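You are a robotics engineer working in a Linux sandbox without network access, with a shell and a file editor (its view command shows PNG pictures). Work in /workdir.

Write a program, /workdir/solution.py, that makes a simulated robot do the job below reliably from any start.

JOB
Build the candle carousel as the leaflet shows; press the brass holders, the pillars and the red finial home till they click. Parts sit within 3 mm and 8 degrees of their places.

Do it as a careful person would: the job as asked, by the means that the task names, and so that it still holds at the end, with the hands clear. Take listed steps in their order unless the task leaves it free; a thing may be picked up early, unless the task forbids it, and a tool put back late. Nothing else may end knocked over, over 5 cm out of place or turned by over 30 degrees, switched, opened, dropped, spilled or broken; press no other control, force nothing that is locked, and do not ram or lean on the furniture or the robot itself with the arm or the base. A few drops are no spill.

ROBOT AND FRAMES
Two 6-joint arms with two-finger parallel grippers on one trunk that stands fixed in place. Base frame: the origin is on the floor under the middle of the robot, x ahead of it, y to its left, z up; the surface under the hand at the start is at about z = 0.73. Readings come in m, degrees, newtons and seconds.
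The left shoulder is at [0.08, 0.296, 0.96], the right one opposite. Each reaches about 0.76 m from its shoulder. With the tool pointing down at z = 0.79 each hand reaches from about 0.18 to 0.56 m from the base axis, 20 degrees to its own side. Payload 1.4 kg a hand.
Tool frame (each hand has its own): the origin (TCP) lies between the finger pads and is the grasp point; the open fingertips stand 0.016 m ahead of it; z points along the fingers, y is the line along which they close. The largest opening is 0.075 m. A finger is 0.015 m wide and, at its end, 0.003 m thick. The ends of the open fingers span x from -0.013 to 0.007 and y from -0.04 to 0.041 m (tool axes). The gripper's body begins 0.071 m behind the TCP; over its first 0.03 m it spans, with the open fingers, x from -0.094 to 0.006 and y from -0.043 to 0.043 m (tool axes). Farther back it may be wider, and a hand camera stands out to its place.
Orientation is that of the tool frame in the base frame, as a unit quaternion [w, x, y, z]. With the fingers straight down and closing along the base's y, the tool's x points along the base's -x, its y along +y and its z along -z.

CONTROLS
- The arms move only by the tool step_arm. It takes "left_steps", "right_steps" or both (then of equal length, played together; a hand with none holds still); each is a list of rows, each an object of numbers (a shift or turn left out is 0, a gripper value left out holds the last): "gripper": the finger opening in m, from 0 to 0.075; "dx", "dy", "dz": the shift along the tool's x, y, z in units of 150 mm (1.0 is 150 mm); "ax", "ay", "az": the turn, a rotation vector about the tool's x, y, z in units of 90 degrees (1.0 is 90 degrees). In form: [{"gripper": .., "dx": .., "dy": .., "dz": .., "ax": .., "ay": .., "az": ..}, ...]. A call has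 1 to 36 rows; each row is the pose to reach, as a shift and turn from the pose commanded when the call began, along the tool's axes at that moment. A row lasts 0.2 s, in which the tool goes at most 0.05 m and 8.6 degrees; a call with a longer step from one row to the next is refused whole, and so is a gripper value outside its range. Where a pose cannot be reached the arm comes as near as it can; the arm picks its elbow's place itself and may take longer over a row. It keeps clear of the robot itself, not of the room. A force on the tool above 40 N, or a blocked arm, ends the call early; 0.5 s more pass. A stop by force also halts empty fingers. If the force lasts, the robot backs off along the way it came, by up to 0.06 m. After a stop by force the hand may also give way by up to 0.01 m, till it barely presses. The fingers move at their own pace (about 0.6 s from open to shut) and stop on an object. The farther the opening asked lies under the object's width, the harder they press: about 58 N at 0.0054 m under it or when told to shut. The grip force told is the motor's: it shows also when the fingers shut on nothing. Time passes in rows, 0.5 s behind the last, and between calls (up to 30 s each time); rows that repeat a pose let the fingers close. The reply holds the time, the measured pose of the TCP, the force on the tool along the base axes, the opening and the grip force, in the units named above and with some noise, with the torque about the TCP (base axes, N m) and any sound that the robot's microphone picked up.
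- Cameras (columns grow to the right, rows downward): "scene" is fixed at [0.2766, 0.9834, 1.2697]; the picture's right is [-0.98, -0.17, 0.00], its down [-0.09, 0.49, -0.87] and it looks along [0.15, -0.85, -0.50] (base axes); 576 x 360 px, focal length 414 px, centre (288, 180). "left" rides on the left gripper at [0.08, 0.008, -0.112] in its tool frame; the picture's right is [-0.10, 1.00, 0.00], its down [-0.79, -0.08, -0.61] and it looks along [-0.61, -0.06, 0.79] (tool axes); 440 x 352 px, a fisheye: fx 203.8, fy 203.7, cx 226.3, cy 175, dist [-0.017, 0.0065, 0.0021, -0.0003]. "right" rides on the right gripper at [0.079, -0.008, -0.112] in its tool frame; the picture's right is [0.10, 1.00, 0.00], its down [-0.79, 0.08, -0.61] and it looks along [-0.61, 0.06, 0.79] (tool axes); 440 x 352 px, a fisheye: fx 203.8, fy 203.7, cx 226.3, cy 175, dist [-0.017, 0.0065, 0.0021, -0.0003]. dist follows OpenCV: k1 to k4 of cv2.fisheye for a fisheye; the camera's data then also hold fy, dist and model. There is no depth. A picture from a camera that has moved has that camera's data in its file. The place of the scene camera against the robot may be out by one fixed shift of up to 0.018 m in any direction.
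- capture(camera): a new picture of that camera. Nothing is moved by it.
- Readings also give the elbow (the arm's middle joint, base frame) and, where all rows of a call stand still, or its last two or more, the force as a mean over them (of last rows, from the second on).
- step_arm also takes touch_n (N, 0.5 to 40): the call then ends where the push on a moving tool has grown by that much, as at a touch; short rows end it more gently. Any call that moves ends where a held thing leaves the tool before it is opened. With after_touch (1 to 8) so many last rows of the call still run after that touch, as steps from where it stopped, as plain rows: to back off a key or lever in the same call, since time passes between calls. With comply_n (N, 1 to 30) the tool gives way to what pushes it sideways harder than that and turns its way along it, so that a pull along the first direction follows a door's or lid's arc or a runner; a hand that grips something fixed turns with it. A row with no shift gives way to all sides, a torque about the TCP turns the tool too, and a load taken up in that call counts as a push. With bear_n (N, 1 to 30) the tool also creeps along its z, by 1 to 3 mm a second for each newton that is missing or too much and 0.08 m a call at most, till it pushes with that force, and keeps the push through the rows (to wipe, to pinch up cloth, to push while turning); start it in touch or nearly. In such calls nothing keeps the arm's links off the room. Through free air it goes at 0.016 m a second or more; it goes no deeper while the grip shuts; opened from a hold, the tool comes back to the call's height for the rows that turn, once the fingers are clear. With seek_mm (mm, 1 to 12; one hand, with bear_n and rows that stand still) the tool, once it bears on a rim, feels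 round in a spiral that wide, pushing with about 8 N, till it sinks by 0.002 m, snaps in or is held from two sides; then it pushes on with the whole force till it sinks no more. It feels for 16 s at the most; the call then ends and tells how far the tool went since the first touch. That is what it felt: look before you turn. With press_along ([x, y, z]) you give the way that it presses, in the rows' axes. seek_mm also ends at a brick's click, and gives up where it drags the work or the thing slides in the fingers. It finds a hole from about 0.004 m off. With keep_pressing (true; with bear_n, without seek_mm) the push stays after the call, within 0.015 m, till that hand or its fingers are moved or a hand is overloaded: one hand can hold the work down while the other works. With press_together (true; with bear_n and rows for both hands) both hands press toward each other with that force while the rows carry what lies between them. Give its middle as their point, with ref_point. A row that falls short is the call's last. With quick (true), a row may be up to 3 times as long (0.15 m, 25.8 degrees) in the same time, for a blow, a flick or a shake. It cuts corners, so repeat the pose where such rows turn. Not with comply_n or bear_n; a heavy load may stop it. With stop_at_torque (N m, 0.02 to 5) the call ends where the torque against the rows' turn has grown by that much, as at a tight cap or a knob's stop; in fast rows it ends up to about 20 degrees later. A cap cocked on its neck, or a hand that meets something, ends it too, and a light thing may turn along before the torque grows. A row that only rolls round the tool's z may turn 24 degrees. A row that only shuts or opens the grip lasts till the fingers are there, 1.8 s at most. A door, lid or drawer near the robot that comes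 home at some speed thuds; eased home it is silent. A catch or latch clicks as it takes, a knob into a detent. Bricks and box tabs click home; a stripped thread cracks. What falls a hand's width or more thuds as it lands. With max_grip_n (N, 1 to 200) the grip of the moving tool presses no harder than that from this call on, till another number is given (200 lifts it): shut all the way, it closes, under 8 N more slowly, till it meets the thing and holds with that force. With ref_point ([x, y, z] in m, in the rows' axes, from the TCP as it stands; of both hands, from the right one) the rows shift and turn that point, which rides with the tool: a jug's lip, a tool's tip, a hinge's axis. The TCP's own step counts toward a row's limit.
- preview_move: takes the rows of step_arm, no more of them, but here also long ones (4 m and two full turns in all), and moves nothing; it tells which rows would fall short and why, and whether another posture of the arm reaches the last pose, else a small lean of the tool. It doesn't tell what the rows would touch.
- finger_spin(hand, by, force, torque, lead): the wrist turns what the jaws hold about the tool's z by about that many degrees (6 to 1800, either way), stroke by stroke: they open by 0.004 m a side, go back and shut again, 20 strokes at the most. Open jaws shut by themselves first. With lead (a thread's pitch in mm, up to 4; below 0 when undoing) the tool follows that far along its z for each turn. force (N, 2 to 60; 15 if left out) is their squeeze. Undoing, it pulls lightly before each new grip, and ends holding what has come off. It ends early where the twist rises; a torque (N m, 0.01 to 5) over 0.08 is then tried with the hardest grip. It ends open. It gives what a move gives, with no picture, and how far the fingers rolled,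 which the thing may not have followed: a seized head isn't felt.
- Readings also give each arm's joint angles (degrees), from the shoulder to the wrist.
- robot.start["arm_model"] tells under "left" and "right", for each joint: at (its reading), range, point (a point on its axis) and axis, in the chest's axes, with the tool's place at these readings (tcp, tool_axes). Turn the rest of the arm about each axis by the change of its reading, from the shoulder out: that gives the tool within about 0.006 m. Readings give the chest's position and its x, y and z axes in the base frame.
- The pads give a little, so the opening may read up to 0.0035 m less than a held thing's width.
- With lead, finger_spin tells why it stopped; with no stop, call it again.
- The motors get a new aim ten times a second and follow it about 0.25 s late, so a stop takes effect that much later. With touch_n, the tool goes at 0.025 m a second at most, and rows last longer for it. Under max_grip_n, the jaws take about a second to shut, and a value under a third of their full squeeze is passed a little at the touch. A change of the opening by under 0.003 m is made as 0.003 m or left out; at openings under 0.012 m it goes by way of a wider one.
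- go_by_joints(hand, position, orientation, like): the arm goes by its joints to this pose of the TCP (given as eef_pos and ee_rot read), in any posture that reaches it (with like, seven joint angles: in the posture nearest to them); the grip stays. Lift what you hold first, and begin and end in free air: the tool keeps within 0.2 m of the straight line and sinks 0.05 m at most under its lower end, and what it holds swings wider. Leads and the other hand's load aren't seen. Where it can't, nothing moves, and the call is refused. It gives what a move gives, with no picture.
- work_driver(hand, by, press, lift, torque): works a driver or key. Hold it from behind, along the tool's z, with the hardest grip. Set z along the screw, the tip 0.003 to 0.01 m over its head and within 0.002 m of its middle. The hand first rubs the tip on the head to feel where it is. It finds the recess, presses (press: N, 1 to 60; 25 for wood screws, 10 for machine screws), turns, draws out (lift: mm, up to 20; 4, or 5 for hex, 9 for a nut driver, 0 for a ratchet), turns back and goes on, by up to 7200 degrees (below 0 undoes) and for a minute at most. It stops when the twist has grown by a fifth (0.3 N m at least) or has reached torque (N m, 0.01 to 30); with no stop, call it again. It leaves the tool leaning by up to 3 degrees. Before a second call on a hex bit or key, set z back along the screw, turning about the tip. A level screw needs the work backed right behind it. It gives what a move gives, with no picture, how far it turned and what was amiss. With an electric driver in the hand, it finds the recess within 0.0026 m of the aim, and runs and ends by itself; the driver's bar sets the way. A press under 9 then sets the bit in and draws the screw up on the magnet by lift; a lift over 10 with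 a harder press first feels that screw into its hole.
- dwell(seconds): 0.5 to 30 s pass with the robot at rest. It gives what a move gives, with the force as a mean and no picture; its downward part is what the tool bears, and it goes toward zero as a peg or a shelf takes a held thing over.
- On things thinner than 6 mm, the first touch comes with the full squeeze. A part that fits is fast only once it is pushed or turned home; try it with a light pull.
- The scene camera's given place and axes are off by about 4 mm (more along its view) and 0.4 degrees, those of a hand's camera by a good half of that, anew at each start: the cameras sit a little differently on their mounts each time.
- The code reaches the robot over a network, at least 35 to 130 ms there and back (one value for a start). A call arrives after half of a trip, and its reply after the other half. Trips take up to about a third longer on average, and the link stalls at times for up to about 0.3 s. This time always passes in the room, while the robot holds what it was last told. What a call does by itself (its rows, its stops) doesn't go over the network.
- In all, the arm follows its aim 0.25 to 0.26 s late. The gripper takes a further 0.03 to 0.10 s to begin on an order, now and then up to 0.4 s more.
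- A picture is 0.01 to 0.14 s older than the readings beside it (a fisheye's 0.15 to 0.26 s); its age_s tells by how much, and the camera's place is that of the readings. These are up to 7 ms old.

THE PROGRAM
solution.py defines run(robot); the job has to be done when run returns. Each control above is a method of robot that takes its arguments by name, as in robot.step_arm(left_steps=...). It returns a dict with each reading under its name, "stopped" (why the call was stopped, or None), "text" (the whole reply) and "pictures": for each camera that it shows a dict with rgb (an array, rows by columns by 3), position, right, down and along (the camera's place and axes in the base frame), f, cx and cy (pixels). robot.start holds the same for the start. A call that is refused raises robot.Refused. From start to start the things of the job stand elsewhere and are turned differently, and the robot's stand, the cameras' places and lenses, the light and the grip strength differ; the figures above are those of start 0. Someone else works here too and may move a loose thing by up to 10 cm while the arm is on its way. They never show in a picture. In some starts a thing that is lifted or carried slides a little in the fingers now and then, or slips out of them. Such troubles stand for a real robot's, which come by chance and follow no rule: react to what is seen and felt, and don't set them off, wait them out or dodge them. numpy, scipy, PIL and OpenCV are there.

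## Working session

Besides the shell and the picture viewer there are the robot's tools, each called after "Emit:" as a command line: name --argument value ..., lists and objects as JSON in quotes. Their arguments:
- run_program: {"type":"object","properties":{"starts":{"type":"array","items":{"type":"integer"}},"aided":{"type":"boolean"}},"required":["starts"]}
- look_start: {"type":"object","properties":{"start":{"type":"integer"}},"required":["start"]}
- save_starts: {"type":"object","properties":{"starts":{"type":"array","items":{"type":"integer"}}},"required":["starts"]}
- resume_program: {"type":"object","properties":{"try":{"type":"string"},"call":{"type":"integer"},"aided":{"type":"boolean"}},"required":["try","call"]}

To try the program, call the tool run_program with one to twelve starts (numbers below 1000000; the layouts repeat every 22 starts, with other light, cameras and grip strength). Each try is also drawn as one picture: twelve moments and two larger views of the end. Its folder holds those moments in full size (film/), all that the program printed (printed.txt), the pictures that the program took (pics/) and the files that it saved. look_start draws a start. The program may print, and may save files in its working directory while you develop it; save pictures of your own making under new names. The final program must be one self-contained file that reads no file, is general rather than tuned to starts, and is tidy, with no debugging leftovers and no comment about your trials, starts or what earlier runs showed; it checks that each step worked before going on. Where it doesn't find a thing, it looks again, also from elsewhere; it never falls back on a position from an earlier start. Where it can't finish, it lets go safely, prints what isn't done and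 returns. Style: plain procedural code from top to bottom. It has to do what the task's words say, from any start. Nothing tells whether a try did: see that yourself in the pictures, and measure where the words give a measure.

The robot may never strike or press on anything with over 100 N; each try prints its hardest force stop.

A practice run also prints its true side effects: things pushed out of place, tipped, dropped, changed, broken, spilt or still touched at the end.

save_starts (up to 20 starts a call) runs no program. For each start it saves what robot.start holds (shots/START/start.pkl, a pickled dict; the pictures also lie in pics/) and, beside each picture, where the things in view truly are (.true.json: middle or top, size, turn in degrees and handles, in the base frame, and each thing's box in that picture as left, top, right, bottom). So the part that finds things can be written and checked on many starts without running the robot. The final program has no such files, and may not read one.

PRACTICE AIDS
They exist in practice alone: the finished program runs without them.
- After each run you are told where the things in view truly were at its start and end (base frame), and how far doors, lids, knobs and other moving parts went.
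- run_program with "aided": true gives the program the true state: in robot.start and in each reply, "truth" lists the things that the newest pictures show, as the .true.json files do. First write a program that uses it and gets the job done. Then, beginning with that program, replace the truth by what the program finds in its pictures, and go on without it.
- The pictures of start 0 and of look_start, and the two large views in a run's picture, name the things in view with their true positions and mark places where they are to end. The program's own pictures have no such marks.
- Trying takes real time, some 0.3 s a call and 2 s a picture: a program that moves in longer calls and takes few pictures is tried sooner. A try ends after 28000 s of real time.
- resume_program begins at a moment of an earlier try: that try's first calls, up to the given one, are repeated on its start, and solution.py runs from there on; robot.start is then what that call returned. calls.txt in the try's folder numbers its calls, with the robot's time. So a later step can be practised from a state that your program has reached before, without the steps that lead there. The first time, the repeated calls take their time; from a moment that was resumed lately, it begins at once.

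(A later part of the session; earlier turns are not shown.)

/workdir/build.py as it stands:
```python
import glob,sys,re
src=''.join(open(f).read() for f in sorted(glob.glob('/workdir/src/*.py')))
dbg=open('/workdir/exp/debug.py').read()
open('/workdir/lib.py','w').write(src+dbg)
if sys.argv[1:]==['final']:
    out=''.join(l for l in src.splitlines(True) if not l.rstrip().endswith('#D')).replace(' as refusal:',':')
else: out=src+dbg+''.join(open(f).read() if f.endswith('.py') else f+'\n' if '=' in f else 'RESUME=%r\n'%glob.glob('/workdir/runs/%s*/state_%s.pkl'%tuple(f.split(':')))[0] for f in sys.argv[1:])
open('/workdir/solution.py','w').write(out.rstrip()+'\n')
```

```bash
cd /workdir && cat src/85_handle.py
```

```text
# ---------------------------------------------------------------- taking a part and laying it down

def holding(hand, name):
    width = GRIPS[WORLD[name]['kind']][0] / 1000
    return max(width - .005, .002) < ARM[hand]['opening'] < width + .011


def raised(T, height):
    return pose(UP * height) @ T


def in_grip(hand, name, shift, rotation):
    """The covariance of a held part's pose: it slides along the pads, and turns most easily about the line between them."""
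    R, arm, turns = where(hand)[:3, :3], np.eye(6), (rotation, 2 * rotation, rotation)
    arm[:3, 3:] = np.cross(np.eye(3), where(name)[:3, 3] - apply(where(hand), PAD)).T
    if WORLD[name]['kind'] == 'crossbar':
        along = unit(np.cross(R[:, 1], np.cross(where(name)[:3, 1], R[:, 1])))
        R, turns = np.column_stack([along, R[:, 1], np.cross(along, R[:, 1])]), (1 if flat(hand) else rotation, 2 * rotation, .7)
    A = arm @ block_diag(R, R)
    return A @ spread((shift, .7, shift), turns) @ A.T


def flat(hand):
    """Whether the pads lie flat on the crossbar's sides."""
    return ARM[hand]['opening'] < .024


def true_up(hand, name):
    """Sets a crossbar that is measured askew between the pads square to them."""
    pad = where(hand) @ pose(PAD)
    R = (inv(pad) @ where(name))[:3, :3]
    axis, square = (R[:, 0], R[:, 0] * [0, 1, 0]) if flat(hand) else (R[:, 1], R[:, 1] * [1, 0, 1])
    if WORLD[name]['kind'] == 'crossbar' and angle(axis, square) > 2.5:
        put(name, pad @ pose(R=aligned(axis, square)) @ inv(pad) @ where(name))


def standoff(hand, name, T):
    """The pose from which the open hand goes straight to the tool pose T."""
    options = np.array([backed(T, length) for length in (.045, .055, .07, .085, .1)])
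    Q = inverse(hand, options)
    gap = room(hand, Q, hand_balls(opening_for(name)), obstacles(hand, other_arm=False))
    return options[np.argmax(np.minimum(gap, .012) - (leeway(Q) < 1) - 1e-4 * np.arange(len(Q)))]


def let_go(robot, hand, name, parent):
    """Opens the fingers and draws them back; the part now rides on its new parent."""
    grip(robot, hand, opening_for(name))
    add(name, where(name), parent)
    glide(robot, hand, standoff(hand, name, where(hand)), .014)


def lose(robot, name):
    """Forgets where a part was, and looks for it. Meanwhile the hands keep clear of that place, as it may be there after all."""
    near = middle(name)
    say('LOST', name, rel(name))  #D
    if WORLD[name]['parent'] not in SIDE:
        SHUNNED.extend(body for body in bodies(('seen', 'solid')) if body['names'][0] == name)
    del WORLD[name]
    for hand in SIDE:
        if where(hand)[2, 3] < MAT + .12 and room(hand, ARM[hand]['true'][None], own_balls(hand), obstacles(hand))[0] < .02:
            glide(robot, hand, backed(where(hand), .04), .014)
    survey(robot, near=near)
    SHUNNED.clear()


def widest(hand, name, T):
    """The widest opening with which the hand can safely come to the tool pose T. It may come nearer to the ground than to other things."""
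    Q = inverse(hand, np.array([backed(T, length) for length in (0, .02, .045)]))
    scene = [dict(body, T=raised(body['T'], -.008 * (body['colour'] in ('mat', 'table')))) for body in obstacles(hand, [name], False)]
    openings = opening_for(name) + np.array([.024, .016, .008, .004, 0])
    gap = np.array([room(hand, Q, hand_balls(opening), scene).min() for opening in openings])
    return openings[np.argmax(gap >= np.minimum(gap[-1] - .0005, (openings - GRIPS[WORLD[name]['kind']][0] / 1000) / 2).clip(max=.01))]


def square_up(name, T):
    """Turns the frame of a round part about its axis until the tool pose T closes along its y."""
    if WORLD[name]['kind'] not in ('crossbar', 'turntable', 'fan'):
        x, y, _ = T[:3, 1] @ where(name)[:3, :3]
        put(name, where(name) @ spin(2, np.arctan2(y, x) - np.pi / 2))


def approach(robot, name, seats, detour):
    """Brings an open hand before a part and has a close look; returns the hand and its pose for the grip, or None."""
    thing, side_looks = WORLD[name], 0
    for _ in range(6):
        cost, hand, T = plan(name, seats, detour)
        say('  plan', name, rel(name), 'cost %.1f' % cost, hand, '' if hand is None else lean_of(inv(where(name)) @ T))  #D
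        if hand is None:
            break
        square_up(name, T)
        hold, before = inv(where(name)) @ T, where(name)
        make_room(robot, hand)
        if not go(robot, hand, standoff(hand, name, T), widest(hand, name, T)):
            TRIED.setdefault(name, []).append(T)
            continue
        view = look(robot, hand, bare=True)
        found = still_there(name, view) or hidden(name, view) or thing['seat']
        if found and thing['lead'] < .15 and not side_looks:
            side_looks, found, hand = 1, look_closer(robot, name), None
        if not found:
            TRIED.setdefault(name, []).append(T)
            lose(robot, name)
            break
        if thing['kind'] in ('turntable', 'crossbar'):
            options = where(name) @ likes(thing['kind']) @ hold
        else:
            options = [pose(where(name)[:3, 3], aligned(before[:3, 2], where(name)[:3, 2]) @ before[:3, :3]) @ hold]
        kept = min(options, key=lambda option: norm(change(T, option)))
        if hand and apart(T, kept) < .018:
            if strain(hand, name, kept, .04) + min(choose(hand, name, hold[None], seats, detour)[0][0], TUMBLE) < cost + 1:
                return hand, kept
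    return None, None


def regard(hand, name, views):
    """Measures a held part anew, from several guesses at how it has slid or turned between the pads. Returns the share of its edges found.
    A large turn is believed only if it fits well."""
    kind, pad = WORLD[name]['kind'], where(hand) @ pose(PAD)
    true_up(hand, name)
    slides = pose(np.outer((0, -.01, -.005, .005, .01, .015, .02), unit(pad[:3, 1] * pad[2, 1] - UP)))
    tips = pad @ spin(1, np.radians([-6, 6] if kind == 'crossbar' and len(views) > 1 else [])) @ inv(pad)
    examine(name, views, np.vstack([slides, tips]) @ where(name), in_grip(hand, name, 2, 2.5))
    share, before, small = fit({name: in_grip(hand, name, 1, 1)}, views), where(name), kind in ('holder', 'fir', 'finial')
    if share < .45 and (small or len(views) > 1):
        turns = np.radians(range(0, 360, 20) if small else (0, -15, 15, -30, 30))
        examine(name, views, pad @ spin(1, turns) @ inv(pad) @ before, in_grip(hand, name, 4, 4))
        if angle(before[:3, 2], where(name)[:3, 2]) > 20 and fit({name: in_grip(hand, name, 1, 1)}, views) < max(share + .1, .55 * small):
            put(name, before)
    return fit({name: in_grip(hand, name, 1, 1)}, views)


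def take(robot, name, seats, detour):
    """Grips a part, and lifts it unless it is already in its seat; returns the hand that has it, or None."""
    thing = WORLD[name]
    hand, T = approach(robot, name, seats, detour)
    if hand is None:
        return None
    TRIED.setdefault(name, []).append(T)
    hold = inv(where(name)) @ T
    if apart(where(hand), standoff(hand, name, T)) > .006:
        glide(robot, hand, standoff(hand, name, T), .014)
    glide(robot, hand, backed(T, .002))
    view = look(robot, hand)
    start = where(name)  #D
    share = fit({name: spread((1.5, 1.5, .7), 1.5)}, [view] + thing['views'][:1])
    total, area = cover(name, [view], [evidence(view, (name,))])
    say('  at', name, 'share %.2f cover %.2f' % (share, total / (area + 30)), mm(change(start, where(name))).round(1), 'miss', (apply(inv(T), apply(where(hand), PAD)) - PAD) * 1000)  #D
    if area > 60 and total < 0 and share < .3:
        lose(robot, name)
        return None
    if (apply(inv(T), apply(where(hand), PAD)) - PAD)[2] < -.008:
        glide(robot, hand, standoff(hand, name, T), .014)
        return None
    settle(robot, hand, PAD, apply(where(name) @ hold, PAD), np.full(3, .0016), 3)
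    opening = min(ARM[hand]['opening'], WIDE)
    grip(robot, hand, 0)
    if not holding(hand, name):
        say('  MISSED', name, ARM[hand]['opening'])  #D
        grip(robot, hand, opening)
        lose(robot, name)
        return None
    G = inv(where(hand)) @ where(name)
    G[1, 3] -= apply(G, apply(hold, PAD))[1]
    add(name, where(hand) @ G, hand)
    thing['views'] = []
    if not thing['seat']:
        del TRIED[name]
        thing['boldness'] = 0
        glide(robot, hand, raised(where(hand), .04))
    view = look(robot, hand, touched=bool(thing['seat']))
    if holding(hand, name):
        thing['share'] = regard(hand, name, [view])
    say('  held', name, 'opening %.1f share %.2f' % (ARM[hand]['opening'] * 1000, thing['share']), 'moved', mm(change(G, thing['T'])).round(1), lean_of(inv(thing['T'])))  #D
    rekeep(1)  #D
    return hand


def within_reach(hand, T):
    q = inverse(hand, T)
    return leeway(q) > -4 and room(hand, q[None], hand_balls(ARM[hand]['opening']), obstacles(hand, other_arm=False))[0] > -.004


def lay_down(robot, hand, name, goal):
    """Puts the part down at a rest on the mat."""
    if not go(robot, hand, raised(goal @ inv(WORLD[name]['T']), .025)):
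        return False
    view = look(robot, hand)
    if not holding(hand, name):
        return False
    regard(hand, name, [view])
    T = raised(goal @ inv(WORLD[name]['T']), .002)
    if angle(T[:3, 2], where(hand)[:3, 2]) > 20 or not within_reach(hand, T):
        say('  rest out of reach', lean_of(inv(WORLD[name]['T'])))  #D
        return False
    glide(robot, hand, T, .005)
    low = goal[2, 3] + resting(WORLD[name]['kind'], where(name)[:3, :3]) - resting(WORLD[name]['kind'], goal[:3, :3])
    settle(robot, hand, WORLD[name]['T'][:3, 3], np.r_[where(name)[:2, 3], low + .0005], np.array([.01, .01, .001]), 2)
    let_go(robot, hand, name, None)
    say('  laid', name, rel(name))  #D
    view = look(robot, hand)
    if not still_there(name, view) and not hidden(name, view):
        lose(robot, name)
    return True


# ---------------------------------------------------------------- seating a part

SNAPS = ('holder', 'pillar', 'finial')
FLEX = np.array([900, 600, 900, 300, 300, 300])


def seat_pose(seat):
    parent, place = seat
    return where(parent) @ pose(np.array(place) / 1000)


def offset(name, seat):
    return apply(inv(seat_pose(seat)), where(name)[:3, 3])


def follow_turntable(views, turning=True, tip=None):
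    """The seated turntable turns at a breath, and leans in its bearing as far as the crossbar lets it."""
    T, lean = where('turntable'), .3 if seated('crossbar') else 2.5
    if 'crossbar' in WORLD and threaded('crossbar') and not seated('crossbar'):
        put('turntable', pose(T[:3, 3], aligned(T[:3, 2], middle('crossbar') - T[:3, 3]) @ T[:3, :3]))
        lean = .8
    fit({'turntable': spread((.3, .3, .1), (lean, lean, .1))}, views, wide=True)
    if turning:
        face_holes(views, tip)
        fit({'turntable': spread((.3, .3, .1), (lean / 3, lean / 3, 4))}, views)


def follow_base(views):
    """Searches more widely for a base that is not where it was."""
    before, share = where('base'), fit({'base': spread((.5, .5, .01), (.01, .01, .3))}, views)
    if share < .3:
        found = [fit({'base': spread((reach, reach, .01), (.01, .01, 5))}, views, wide=True) for reach in (25, 15, 5)][-1]
        say('   BASE share %.2f -> %.2f' % (share, found), mm(change(before, where('base'))).round(1))  #D
        if found < share + .2:
            put('base', before)


def measure(robot, hand, name, seat, touched=False):
    """Measures the held part and its seat with both cameras. A part that shows worse than before may have slid in the fingers."""
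    thing, views = WORLD[name], [look(robot, h, touched=touched) for h in (hand, OTHER[hand])]
    if touched:
        follow_base(views)
    true_up(hand, name)
    free = {name: in_grip(hand, name, 1.5, 2.5), 'base': spread((1, 1, .01), (.01, .01, 1.5))}
    if seat[0] == 'turntable' or thing['kind'] == 'crossbar':
        follow_turntable(views, thing['kind'] == 'fir', where(name)[:3, 3] if offset(name, seat)[2] < .005 else None)
        free['turntable'] = spread((.3, .3, .1), (.5, .5, 3))
    free.update({view['hand']: view['cov'] + spread(1.5, .3) for view in views})
    share = fit(free, views, wide=touched)
    if share < max(.35, thing['share'] - .15) and holding(hand, name):
        regard(hand, name, views)
        share = fit(free, views)
    thing['share'] = share
    rekeep(2)  #D
    say('   measure %.2f' % share, 'off', (offset(name, seat) * 1000).round(1), 'tilt', D((inv(seat_pose(seat)) @ where(name))[:2, 2]).round(1), 'F', ARM[hand]['force'].round(0), 'TT', D(where('turntable')[:2, 2]).round(1) if 'turntable' in free else '', 'yaw %.1f open %.1f' % (D(change(squared(name, seat, 0), where(name))[5]), ARM[hand]['opening'] * 1000) if thing['kind'] == 'crossbar' else '')  #D


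def squared(name, seat, height):
    """The part's pose when it is set square above its seat."""
    T, R = seat_pose(seat), where(name)[:3, :3]
    if WORLD[name]['kind'] == 'crossbar':
        R = (where('base') @ spin(1, WORLD[name]['roll']) @ spin(2, np.pi * (R[:, 1] @ where('base')[:3, 1] < 0)))[:3, :3]
    else:
        R = aligned(R[:, 2], T[:3, 2]) @ R
    return pose(apply(T, UP * height), R)


def rims(kind, seat):
    """The rims that a part meets on its way down. For each: the seat to aim at, the rim's height above it, the part's points that meet it,
    and how far these must lie under it to have passed."""
    entry, tip, spindle = GRIPS[kind][3] / 1000, np.zeros((1, 3)), ('turntable', (0, 0, 135 - SPINDLE))
    if kind == 'crossbar':
        return [(spindle, entry, tip, .0055), (spindle, .0185, tip, .0014), (seat, .014, np.array([(x, y, 0) for x, y in PILLAR_HOLES]) / 1000, .003)]
    return [(seat, entry, tip, .0035 if kind == 'fir' else .0022)]


def above(name, rim):
    place, entry, feet, _ = rim
    return apply(inv(seat_pose(place)) @ where(name), feet)[:, 2].max() - entry


def threaded(name):
    return WORLD[name]['kind'] == 'crossbar' and WORLD[name]['seat'] is not None


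def rims_passed(name, seat):
    kind = WORLD[name]['kind']
    stages, play = rims(kind, seat), .02 if threaded(name) else .005 if kind in ('fir', 'holder', 'pillar', 'finial') else .009
    return (norm(offset(name, stages[0][0])[:2]) < play) * np.cumprod([above(name, rim) < -rim[3] for rim in stages]).sum()


def poised(hand, name, seat, height):
    """The tool pose that sets the part square above a seat. Rather than stretch the arm straight, a round part is left leaning a little."""
    goal, leans = squared(name, seat, height), np.radians([0] if WORLD[name]['kind'] == 'crossbar' else [0, -1, -2, -3])
    across = turn(UP * np.radians(bearing(hand, goal[:3, 3])))[:, 1]
    T = pose(goal[:3, 3], turn(np.outer(leans, across)) @ goal[:3, :3]) @ inv(WORLD[name]['T'])
    return T[np.argmax(np.minimum(inverse(hand, T)[:, 2], np.radians(36)))]


def aim(robot, hand, name, rim, aside):
    """Sets the part just above a rim, such that a turn of the shoulder alone lands it there."""
    place, entry, feet, _ = rim
    arc = jacobian(hand, ARM[hand]['true'], where(name)[:3, 3])[:3, 1]
    for _ in range(2):
        targets = apply(squared(name, place, entry), feet) + aside + arc * np.clip(above(name, rim), .001, .005 if len(feet) == 1 else .0015) / arc[2]
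        settle(robot, hand, apply(WORLD[name]['T'], feet), targets, np.array([.0004, .0004, .002]) + .0003 * (len(feet) - 1), 3)
    say('   aimed', ((apply(where(name), feet) - arc * above(name, rim) / arc[2] - apply(squared(name, place, entry), feet)) * 1000)[:, :2].round(1).ravel(), 'from %.1f' % (above(name, rim) * 1000))  #D


def loading(hand, q, point):
    """By how much the motors' aims must lead for each newton with which a point of the tool is to press straight down."""
    return -jacobian(hand, q, point)[2] * (1 / STIFFNESS + 1 / FLEX)


def push(robot, hand, name, drop, depth, forces, count, vigour=.2):
    """Lands the part from the height `drop`, then pushes it down by `depth` with a growing force while the wrist wobbles."""
    arm, lag = ARM[hand], friction(hand, ARM[hand]['true'])
    J, load = jacobian(hand, arm['true'], where(name)[:3, 3])[:3], loading(hand, arm['true'], where(name)[:3, 3])
    start, land = arm['q'] + arm['sag'] + JOINT[1] * lag, -JOINT[1] * max(drop, 0) / J[2, 1]
    Q = [start + land * f for f in (0, .25, .5, .75, 1, 1, 1) if drop > 0]
    if depth > .008:
        sink = inverse(hand, raised(where(hand), -depth)) - arm['true']
        start = start + (1 - JOINT[1]) * lag * np.clip(sink / np.radians(1), -1, 1)
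    else:
        ease_of = np.diag([.01, 1, .05, 1, 1, .05])
        sink = ease_of @ J.T @ np.linalg.solve(J @ ease_of @ J.T + 1e-4 * np.eye(3), -UP * depth)
    for i, (f, force) in enumerate(zip(np.linspace(0, 1, count), np.linspace(*forces, count))):
        growth = min(1.5 * f, 1) if drop > 0 else 1
        swing = (lag + growth * (.6 * lag + vigour * min(force, 10) * norm(J.T) / STIFFNESS)) * (i < count - 1)
        twisting = (WORLD[name]['kind'] == 'crossbar') * np.cos(i * 2.1)
        Q.append(start + land + sink * f + force * load + swing * [0, 0, 0, np.cos(i * np.pi / 2), np.sin(i * np.pi / 2), twisting])
    done = command(robot, hand, np.array(Q))
    say('   pushed %.0f N' % forces[1], 'reads', (offset_now(name) * 1000).round(1), 'F', arm['force'].round(0))  #D
    relax(robot, hand)
    return done


def relax(robot, hand):
    """Takes the load off the arm where it is."""
    arm = ARM[hand]
    command(robot, hand, np.linspace(arm['aim'], arm['q'] + arm['sag'] - .5 * JOINT[1] * friction(hand, arm['true']), 4)[1:])


def enter(robot, hand, name, seat):
    """Works the part past each rim on its way; tells whether it did. It is never lifted back over a rim."""
    thing, kind, landed = WORLD[name], WORLD[name]['kind'], False
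    stages, tries = rims(kind, seat), [0, 0, 0]
    while holding(hand, name) and (stage := rims_passed(name, seat)) < len(stages) and tries[stage] < 6:
        rim, tries[stage], thing['seat'] = stages[stage], tries[stage] + 1, seat if stage else None
        place, entry, _, depth = rim
        vigour = min(.05 + .15 * tries[stage], .7) if kind in ('holder', 'pillar') else .2
        astray = not stage and norm(offset(name, place)[:2]) > .004
        if landed and kind != 'crossbar' and not astray and above(name, rim) < (-.001 if kind == 'fir' else -.0003):
            landed = False
            push(robot, hand, name, 0, .003, (3, 8), 12, (vigour + .2) / 2)
        else:
            if astray and above(name, rim) < .001:
                glide(robot, hand, raised(where(hand), .004 - above(name, rim)))
            T = poised(hand, name, place, entry + (.001 if stage == 2 else .006))
            if not within_reach(hand, T):
                say('   out of reach', D(inverse(hand, T)).round(), lean_of(inv(thing['T'])))  #D
                break
            glide(robot, hand, T)
            measure(robot, hand, name, seat)
            if rims_passed(name, seat) != stage or not holding(hand, name) or max(above(name, rim), norm(offset(name, place)[:2])) > .014:
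                continue
            landed, forces = True, ((0, 1.5), (1, 3), (1, 3))[stage] if kind == 'crossbar' else (1, 4)
            aim(robot, hand, name, rim, RNG.standard_normal(3) * [.0007, .0007, 0] * (tries[stage] > 2))
            push(robot, hand, name, above(name, rim) + .0015, max(depth - .0015, .002), forces, 16, vigour)
            if above(name, rim) > .002:
                thing['share'] = 1
        measure(robot, hand, name, seat, True)
    return holding(hand, name) and rims_passed(name, seat) == len(stages)


def lower(robot, hand, name, seat):
    """Lets an entered part down to its seat, as far as it goes with little force; tells whether it is still in there."""
    for attempt in range(1 if WORLD[name]['kind'] == 'crossbar' else 3):
        height = offset(name, seat)[2]
        if height < .0015 + .0005 * attempt or not holding(hand, name):
            return True
        push(robot, hand, name, 0, height, (1, 3 + 2 * attempt), int(8 + 500 * height))
        measure(robot, hand, name, seat, True)
        if holding(hand, name) and not rims_passed(name, seat):
            return False
    return True


def clicked():
    return any('snap' in sound or 'click' in sound for sound in SOUNDS)


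def press(robot, hand, name):
    """Presses harder and harder until the part clicks."""
    WORLD[name]['presses'] += 1
    for forces in ((2, 9), (6, 15), (10, 21), (14, 27), (18, 32))[:3 + WORLD[name]['presses']]:
        if clicked() or not holding(hand, name) or not push(robot, hand, name, 0, .003, forces, 9):
            return


def surroundings(name, seat):
    """Points around the places where a part meets its seat."""
    around = np.array([(x, y, z) for x, y in ((.01, 0), (-.01, 0), (0, .01), (0, -.01)) for z in (.002, .012, .03)])
    stages = rims(WORLD[name]['kind'], seat)
    return apply(seat_pose(seat), np.vstack([around + foot + UP * entry for _, entry, feet, _ in stages[::2] for foot in feet]))


def inspect(robot, hand, name, seat):
    """Measures a part that was let go: it is home, or where it was left. Returns the share of its edges found, and the views."""
    kind, left, results = WORLD[name]['kind'], WORLD[name]['T'], []
    views = [look(robot, h, touched=True) for h in (hand, OTHER[hand])]
    for home in (True, False)[:1 + (offset(name, seat)[2] > .002)]:
        put(name, squared(name, seat, 0) if home else where(seat[0]) @ left)
        if seat[0] == 'turntable' or kind == 'turntable':
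            follow_turntable(views, kind in ('fir', 'turntable'))
        results.append((fit({name: spread((1, 1, 3), 2 if home else 3)}, views, wide=True), where(name)))
    share, T = max(results, key=lambda result: result[0])
    put(name, T)
    rekeep(2)  #D
    say('  SEATED?', name, 'click', clicked(), 'share', *['%.2f' % r[0] for r in results], 'off', (offset(name, seat) * 1000).round(1), 'tilt', D((inv(seat_pose(seat)) @ where(name))[:2, 2]).round(1))  #D
    audit(views)  #D
    return share, views


def missing(name, views):
    """Whether the views plainly show something else where a part should be."""
    total, area = cover(name, views, [evidence(view, (name,)) for view in views])
    return area > 150 and total < -.55 * area


def check_standing(robot, views):
    """Looks again at any fir or candle that no longer shows in its seat, and searches for it if it has fallen."""
    for name in [name for name in WORLD if WORLD[name]['kind'] in ('fir', 'candle')]:
        if seated(name) and missing(name, views):
            point = middle(name)
            say('  where is', name)  #D
            hand = min(SIDE, key=lambda h: norm(point - SHOULDER[h]))
            make_room(robot, hand)
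            watch(robot, hand, point[None], point - where('base')[:3, 3] + [0, 1e-6, 0])
            views = [look(robot, hand, bare=True), look_down(robot, hand, point)]
            if WORLD[name]['kind'] == 'fir':
                follow_turntable(views)
            if missing(name, views):
                lose(robot, name)


def check(robot, hand, name, seat):
    """Finds out whether a part that was let go is home, only part of the way in, or gone. A part that should click is home when it has;
    one that sits flush but stays silent is taken and pressed again several times before it is left."""
    thing, snaps = WORLD[name], WORLD[name]['kind'] in SNAPS
    on_spindle = thing['kind'] in ('crossbar', 'fan') and rims_passed(name, seat)
    share, views = inspect(robot, hand, name, seat)
    if not (snaps and clicked()) and (share < .4 or offset(name, seat)[2] > .0022 or snaps):
        X = surroundings(name, seat)
        watch(robot, OTHER[hand], X, X.mean(0) - (where(hand) @ ARM[hand]['mount'])[:3, 3])
        share, views = inspect(robot, hand, name, seat)
    home = offset(name, seat)[2] < (.001 if snaps else .0025) and (not snaps or thing['presses'] > 5)
    if snaps and clicked() or on_spindle or share > .28 and norm(offset(name, seat)[:2]) < .008:
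        thing.update(seat=seat, seated=home or snaps and clicked(), lead=1)
        if snaps and thing['seated']:
            put(name, squared(name, seat, 0))
            if not clicked():
                print(f'Not done: {name} sits flush but did not click.')
    else:
        lose(robot, name)
    check_standing(robot, views)


def leave(robot, hand, name, seat):
    """Lets go of a part in its seat."""
    let_go(robot, hand, name, seat[0])
    WORLD[name]['roll'] = 0
    check(robot, hand, name, seat)


def insert(robot, hand, name, seat, goal):
    """Puts the held part into its seat, lets go and checks it. A part that does not get all the way in stays in the hand."""
    thing, other, kind = WORLD[name], OTHER[hand], WORLD[name]['kind']
    entry, T, X = GRIPS[kind][3] / 1000, goal @ inv(thing['T']), surroundings(name, seat)
    NOW['seat'] = seat  #D
    start = raised(T, entry + (.024 if leeway(inverse(hand, raised(T, entry + .024))) > 2 else .014))
    if not thing['seat'] and not go(robot, hand, start):
        return
    q = inverse(hand, T)
    ahead = [q, q + 7 * loading(hand, q, goal[:3, 3]), inverse(hand, backed(T, .05))]
    watch(robot, other, X, X.mean(0) - (where(hand) @ ARM[hand]['mount'])[:3, 3], ahead)
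    if not holding(hand, name):
        return
    if not thing['seat']:
        SOUNDS.clear()
    thing.update(share=1, roll=(inv(where('base')) @ goal)[0, 2])
    measure(robot, hand, name, seat, True)
    now = squared(name, seat, 0) @ inv(thing['T'])
    if not rims_passed(name, seat) and apart(T, now) > .008 and strain(hand, name, now, entry) > 3 + strain(hand, name, T, entry):
        say('  hold changed', lean_of(inv(thing['T'])))  #D
        return
    if not enter(robot, hand, name, seat) or kind not in SNAPS and not lower(robot, hand, name, seat):
        thing['seat'] = seat if rims_passed(name, seat) else None
        if holding(hand, name) and not thing['seat']:
            glide(robot, hand, raised(where(hand), max(entry + .014 - offset(name, seat)[2], .005)))
        return
    if kind in SNAPS:
        park(robot, other)
        press(robot, hand, name)
    leave(robot, hand, name, seat)
```

```bash
cd /workdir && python build.py exp/full.py 032_start122:305 "STEPS={'holder':4}" "_ls=load_state" "load_state=lambda p:(_ls(p),WORLD['holder 3'].update(seated=False),[a.update(jolts=0) for a in ARM.values()])" && tail -30 solution.py
```

```text
        for v in t['views']:
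            v['image']=v['image'].astype(np.float32); g=np.log(cv2.GaussianBlur(v['image'],(0,0),.6)+10); v['colours']=np.dstack([g[...,0]-g[...,1],g[...,1]-g[...,2],g.mean(2)])
class Counted:
    def __init__(s,r): s.r=r; s.start=r.start; s.Refused=r.Refused
    def __getattr__(s,k):
        def f(**kw):
            NOW['calls']+=1; return getattr(s.r,k)(**kw)
        return f
NOW['calls']=0

def audit(views):
    out=[]
    for n,t in WORLD.items():
        if t['seated'] and t['kind'] not in ('holder','pillar'):
            total,area=cover(n,views,[evidence(v,(n,)) for v in views]); out.append('%s %.2f/%.0f'%(n.replace(' ',''),total/(area+30),area))
    if out: say('   audit',' '.join(out))
_run=run
RESUME=None
def run(robot):
    import traceback
    NOW['file']=open('trace.txt','w'); t=time.time(); robot=Counted(robot)
    try:
        if RESUME: load_state(RESUME); NOW['calls']=int(RESUME.split('_')[-1][:-4]); assemble(robot)
        else: _run(robot)
    except Exception: say(traceback.format_exc()); print(traceback.format_exc()[-600:])
    dump(); print('seated',sum(t['seated'] for t in WORLD.values()),'of 17; robot time %.0f'%NOW['t'],'cpu %.0f'%time.process_time(),'wall %.0f'%(time.time()-t))
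RESUME='/workdir/runs/032_start122/state_305.pkl'
STEPS={'holder':4}
_ls=load_state
load_state=lambda p:(_ls(p),WORLD['holder 3'].update(seated=False),[a.update(jolts=0) for a in ARM.values()])
```

Emit:
resume_program --try "032_start122" --call 305

```text
start 122: the program ran to its end; ended at 653 s after 75 calls; force stops 0; side effects: none; picture: runs/038_start122/film.png
truly, at the start (base frame, m): carousel base middle [0.525, 0.17, 0.757], turned -90.0 degrees; small candle middle [0.38, 0.0, 0.774], turned -90.0 degrees; small candle middle [0.38, -0.06, 0.774], turned -90.0 degrees; small candle middle [0.38, -0.12, 0.774], turned -90.0 degrees; small candle middle [0.38, -0.18, 0.774], turned -90.0 degrees; white turntable middle [0.554, -0.286, 0.812], turned 123.0 degrees; wooden fir middle [0.384, 0.119, 0.772], turned 9.0 degrees; wooden fir middle [0.54, -0.109, 0.772], turned -4.0 degrees; wooden fir middle [0.458, -0.15, 0.772], turned 3.0 degrees; red crossbar middle [0.643, -0.07, 0.759], turned -90.0 degrees; fan wheel middle [0.56, 0.44, 0.757], turned -90.0 degrees; turned pillar middle [0.55, 0.005, 0.815], turned -90.0 degrees; turned pillar middle [0.55, -0.06, 0.815], turned -90.0 degrees; brass candle holder middle [0.453, 0.568, 0.756], turned 108.0 degrees; brass candle holder middle [0.323, 0.503, 0.743], turned -85.0 degrees; brass candle holder middle [0.418, 0.404, 0.755], turned 56.0 degrees
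truly, at the end (base frame, m): carousel base middle [0.525, 0.17, 0.757], turned -90.0 degrees; small candle middle [0.38, 0.0, 0.774], turned -90.0 degrees; small candle middle [0.38, -0.06, 0.774], turned -90.0 degrees; small candle middle [0.38, -0.12, 0.774], turned -90.0 degrees; small candle middle [0.38, -0.18, 0.774], turned -90.0 degrees; white turntable middle [0.554, -0.286, 0.812], turned 123.0 degrees; wooden fir middle [0.384, 0.119, 0.772], turned 9.0 degrees; wooden fir middle [0.54, -0.109, 0.772], turned -4.0 degrees; wooden fir middle [0.458, -0.15, 0.772], turned 3.0 degrees; red crossbar middle [0.643, -0.07, 0.759], turned -90.0 degrees; fan wheel middle [0.56, 0.44, 0.757], turned -90.0 degrees; turned pillar middle [0.55, 0.005, 0.815], turned -90.0 degrees; turned pillar middle [0.55, -0.06, 0.815], turned -90.0 degrees; brass candle holder middle [0.586, 0.231, 0.767], turned 67.0 degrees; brass candle holder middle [0.464, 0.23, 0.768], turned -49.0 degrees; brass candle holder middle [0.464, 0.108, 0.768], turned 28.0 degrees
seated 4 of 17; robot time 653 cpu 9 wall 255
```

```bash
cd /workdir && cat runs/038_start122/trace.txt | cut -c1-200; cat runs/038_start122/printed.txt; python build.py final && python tmp/lint.py; diff solution.py tmp/final_035.py
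```

```text
   0/0 == call 305 holder
   0/0 HOLDER holder 3 [-61. -61.  12.] cost 0.3
   0/0   plan holder 3 [-61. -62.  12.] t0 h-4 cost 0.3 left lean 0/-0 at [ 0. -0. 27.]
 533/1    examine holder 3 1 lead 1.01 t0:0.74+0.54
 538/2   at holder 3 share 0.69 cover 0.64 [ 0.3  0.5  0.   1.8 -0.6 -0. ] miss [ 0.56 -0.22  0.5 ]
 541/3    examine holder 3 1 lead 0.91 t6:0.66+0.49 t7:0.61+0.48 t5:0.51+0.48 t4:0.51+0.47
 541/3   held holder 3 opening 20.0 share 0.62 moved [ 1.5  0.2 -0.8 -0.   3.9 -0.1] lean 6/0 at [-1. -0. 26.]
 549/5    look right fit 0.58 innov [-0.1 -0.1 -2.1  0.  -0.   0.1] base [ 0.6 -1.   0.1]
 549/5    examine holder 3 2 lead 0.83 t6:0.59+0.48 t5:0.52+0.49 t8:0.51+0.45 t4:0.40+0.46
 549/5    measure 0.55 off [-0.8 -0.6  0.5] tilt [-2.1 -5.9] F [ 0.  0. -1.] TT  
 560/5    pushed 9 N reads [-2.2 -0.9 -2.3] F [-3.  0. 13.]
 564/5    pushed 15 N reads [-2.6 -0.9 -3.7] F [-2.  0. 19.]
 568/5    pushed 21 N reads [-4.7  0.5 -5.8] F [ 0. -0. 26.]
 571/5    pushed 27 N reads [ -7.3   0.9 -11. ] F [-2.  2. 31.]
 575/5    pushed 32 N reads [ -7.3   1.  -11.7] F [ 1.  0. 35.]
 580/7   SEATED? holder 3 click False share 0.72 off [-0.8 -1.5  0.9] tilt [-0.1 -3.2]
 588/9    look right fit 0.52 innov [-0.1 -0.8 -2.  -0.2 -0.1  0.3] base [ 1.3 -1.  -0.1]
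 588/9   SEATED? holder 3 click False share 0.57 off [-1.6 -0.7  0.5] tilt [-0.7 -1.4]
 588/9 == call 345 holder
 588/9 HOLDER holder 3 [-61. -61.  12.] cost 0.4
 588/9   plan holder 3 [-62. -63.  12.] t2 h-116 cost 0.4 left lean -0/-0 at [ 0. -0. 27.]
 601/10    examine holder 3 1 lead 0.93 t2:0.69+0.47
 606/11   at holder 3 share 0.58 cover 0.43 [ 0.4  0.2 -0.   1.  -0.9 -0. ] miss [ 0.48  0.37 -1.58]
 613/12    look left fit 0.71 innov [-0.4  1.1 -0.5  0.1  0.1  0.2] base [-0.6  1.2 -0.1]
 613/12    examine holder 3 1 lead 0.71 t3:0.65+0.13 t4:0.60+0.14 t4:0.58+0.11 t4:0.53+0.07
 613/12   held holder 3 opening 21.0 share 0.59 moved [-0.5 -0.1 -1.5  0.  -1.2 -0. ] lean -1/-1 at [ 0.  0. 25.]
 622/14    look right fit 0.53 innov [ 0.2 -3.3 -2.   0.1 -0.4 -0.2] base [-0.8 -0.8  0. ]
 622/14    examine holder 3 2 lead 0.56 t6:0.55+0.02 t6:0.53+0.02 t4:0.51+0.02 t4:0.44+-0.02
 622/14    measure 0.53 off [ 2.  -0.2  2.2] tilt [-5.8 -0.9] F [ 1. -1. -0.] TT  
 634/14    pushed 9 N reads [ 1.2 -0.5 -0.6] F [-2.  2. 14.]
 638/14    !! left None ['heard: snap'] F [-1.1  1.2 19.7]
 638/14    pushed 15 N reads [ 1.1  0.1 -2.7] F [-1.  1. 20.]
 643/16   SEATED? holder 3 click True share 0.58 off [ 0.2 -0.8  0.1] tilt [-0.7 -1. ]
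seated 4 of 17; robot time 653 cpu 9 wall 255
unused top ['run']
long lines 0 156
2077,2078c2077
<     """Finds out whether a part that was let go is home, only part of the way in, or gone. A part that should click is home when it has;
<     one that sits flush but stays silent is taken and pressed again several times before it is left."""
---
>     """Finds out whether a part that was let go is home, only part of the way in, or gone."""
2086c2085
<     home = offset(name, seat)[2] < (.001 if snaps else .0025) and (not snaps or thing['presses'] > 5)
---
>     home = offset(name, seat)[2] < (.001 if snaps else .0025) and (not snaps or thing['presses'] > 1)
2091,2092d2089
<             if not clicked():
<                 print(f'Not done: {name} sits flush but did not click.')
2117,2118c2114
<     if not thing['seat']:
<         SOUNDS.clear()
---
>     SOUNDS.clear()
```

```bash
cd /workdir && cp solution.py tmp/final_039.py && rm -rf tmp/src_039 && cp -r src tmp/src_039 && md5sum solution.py
```

```text
600f34db52721f84d3fd60e26ec869ea  solution.py
```

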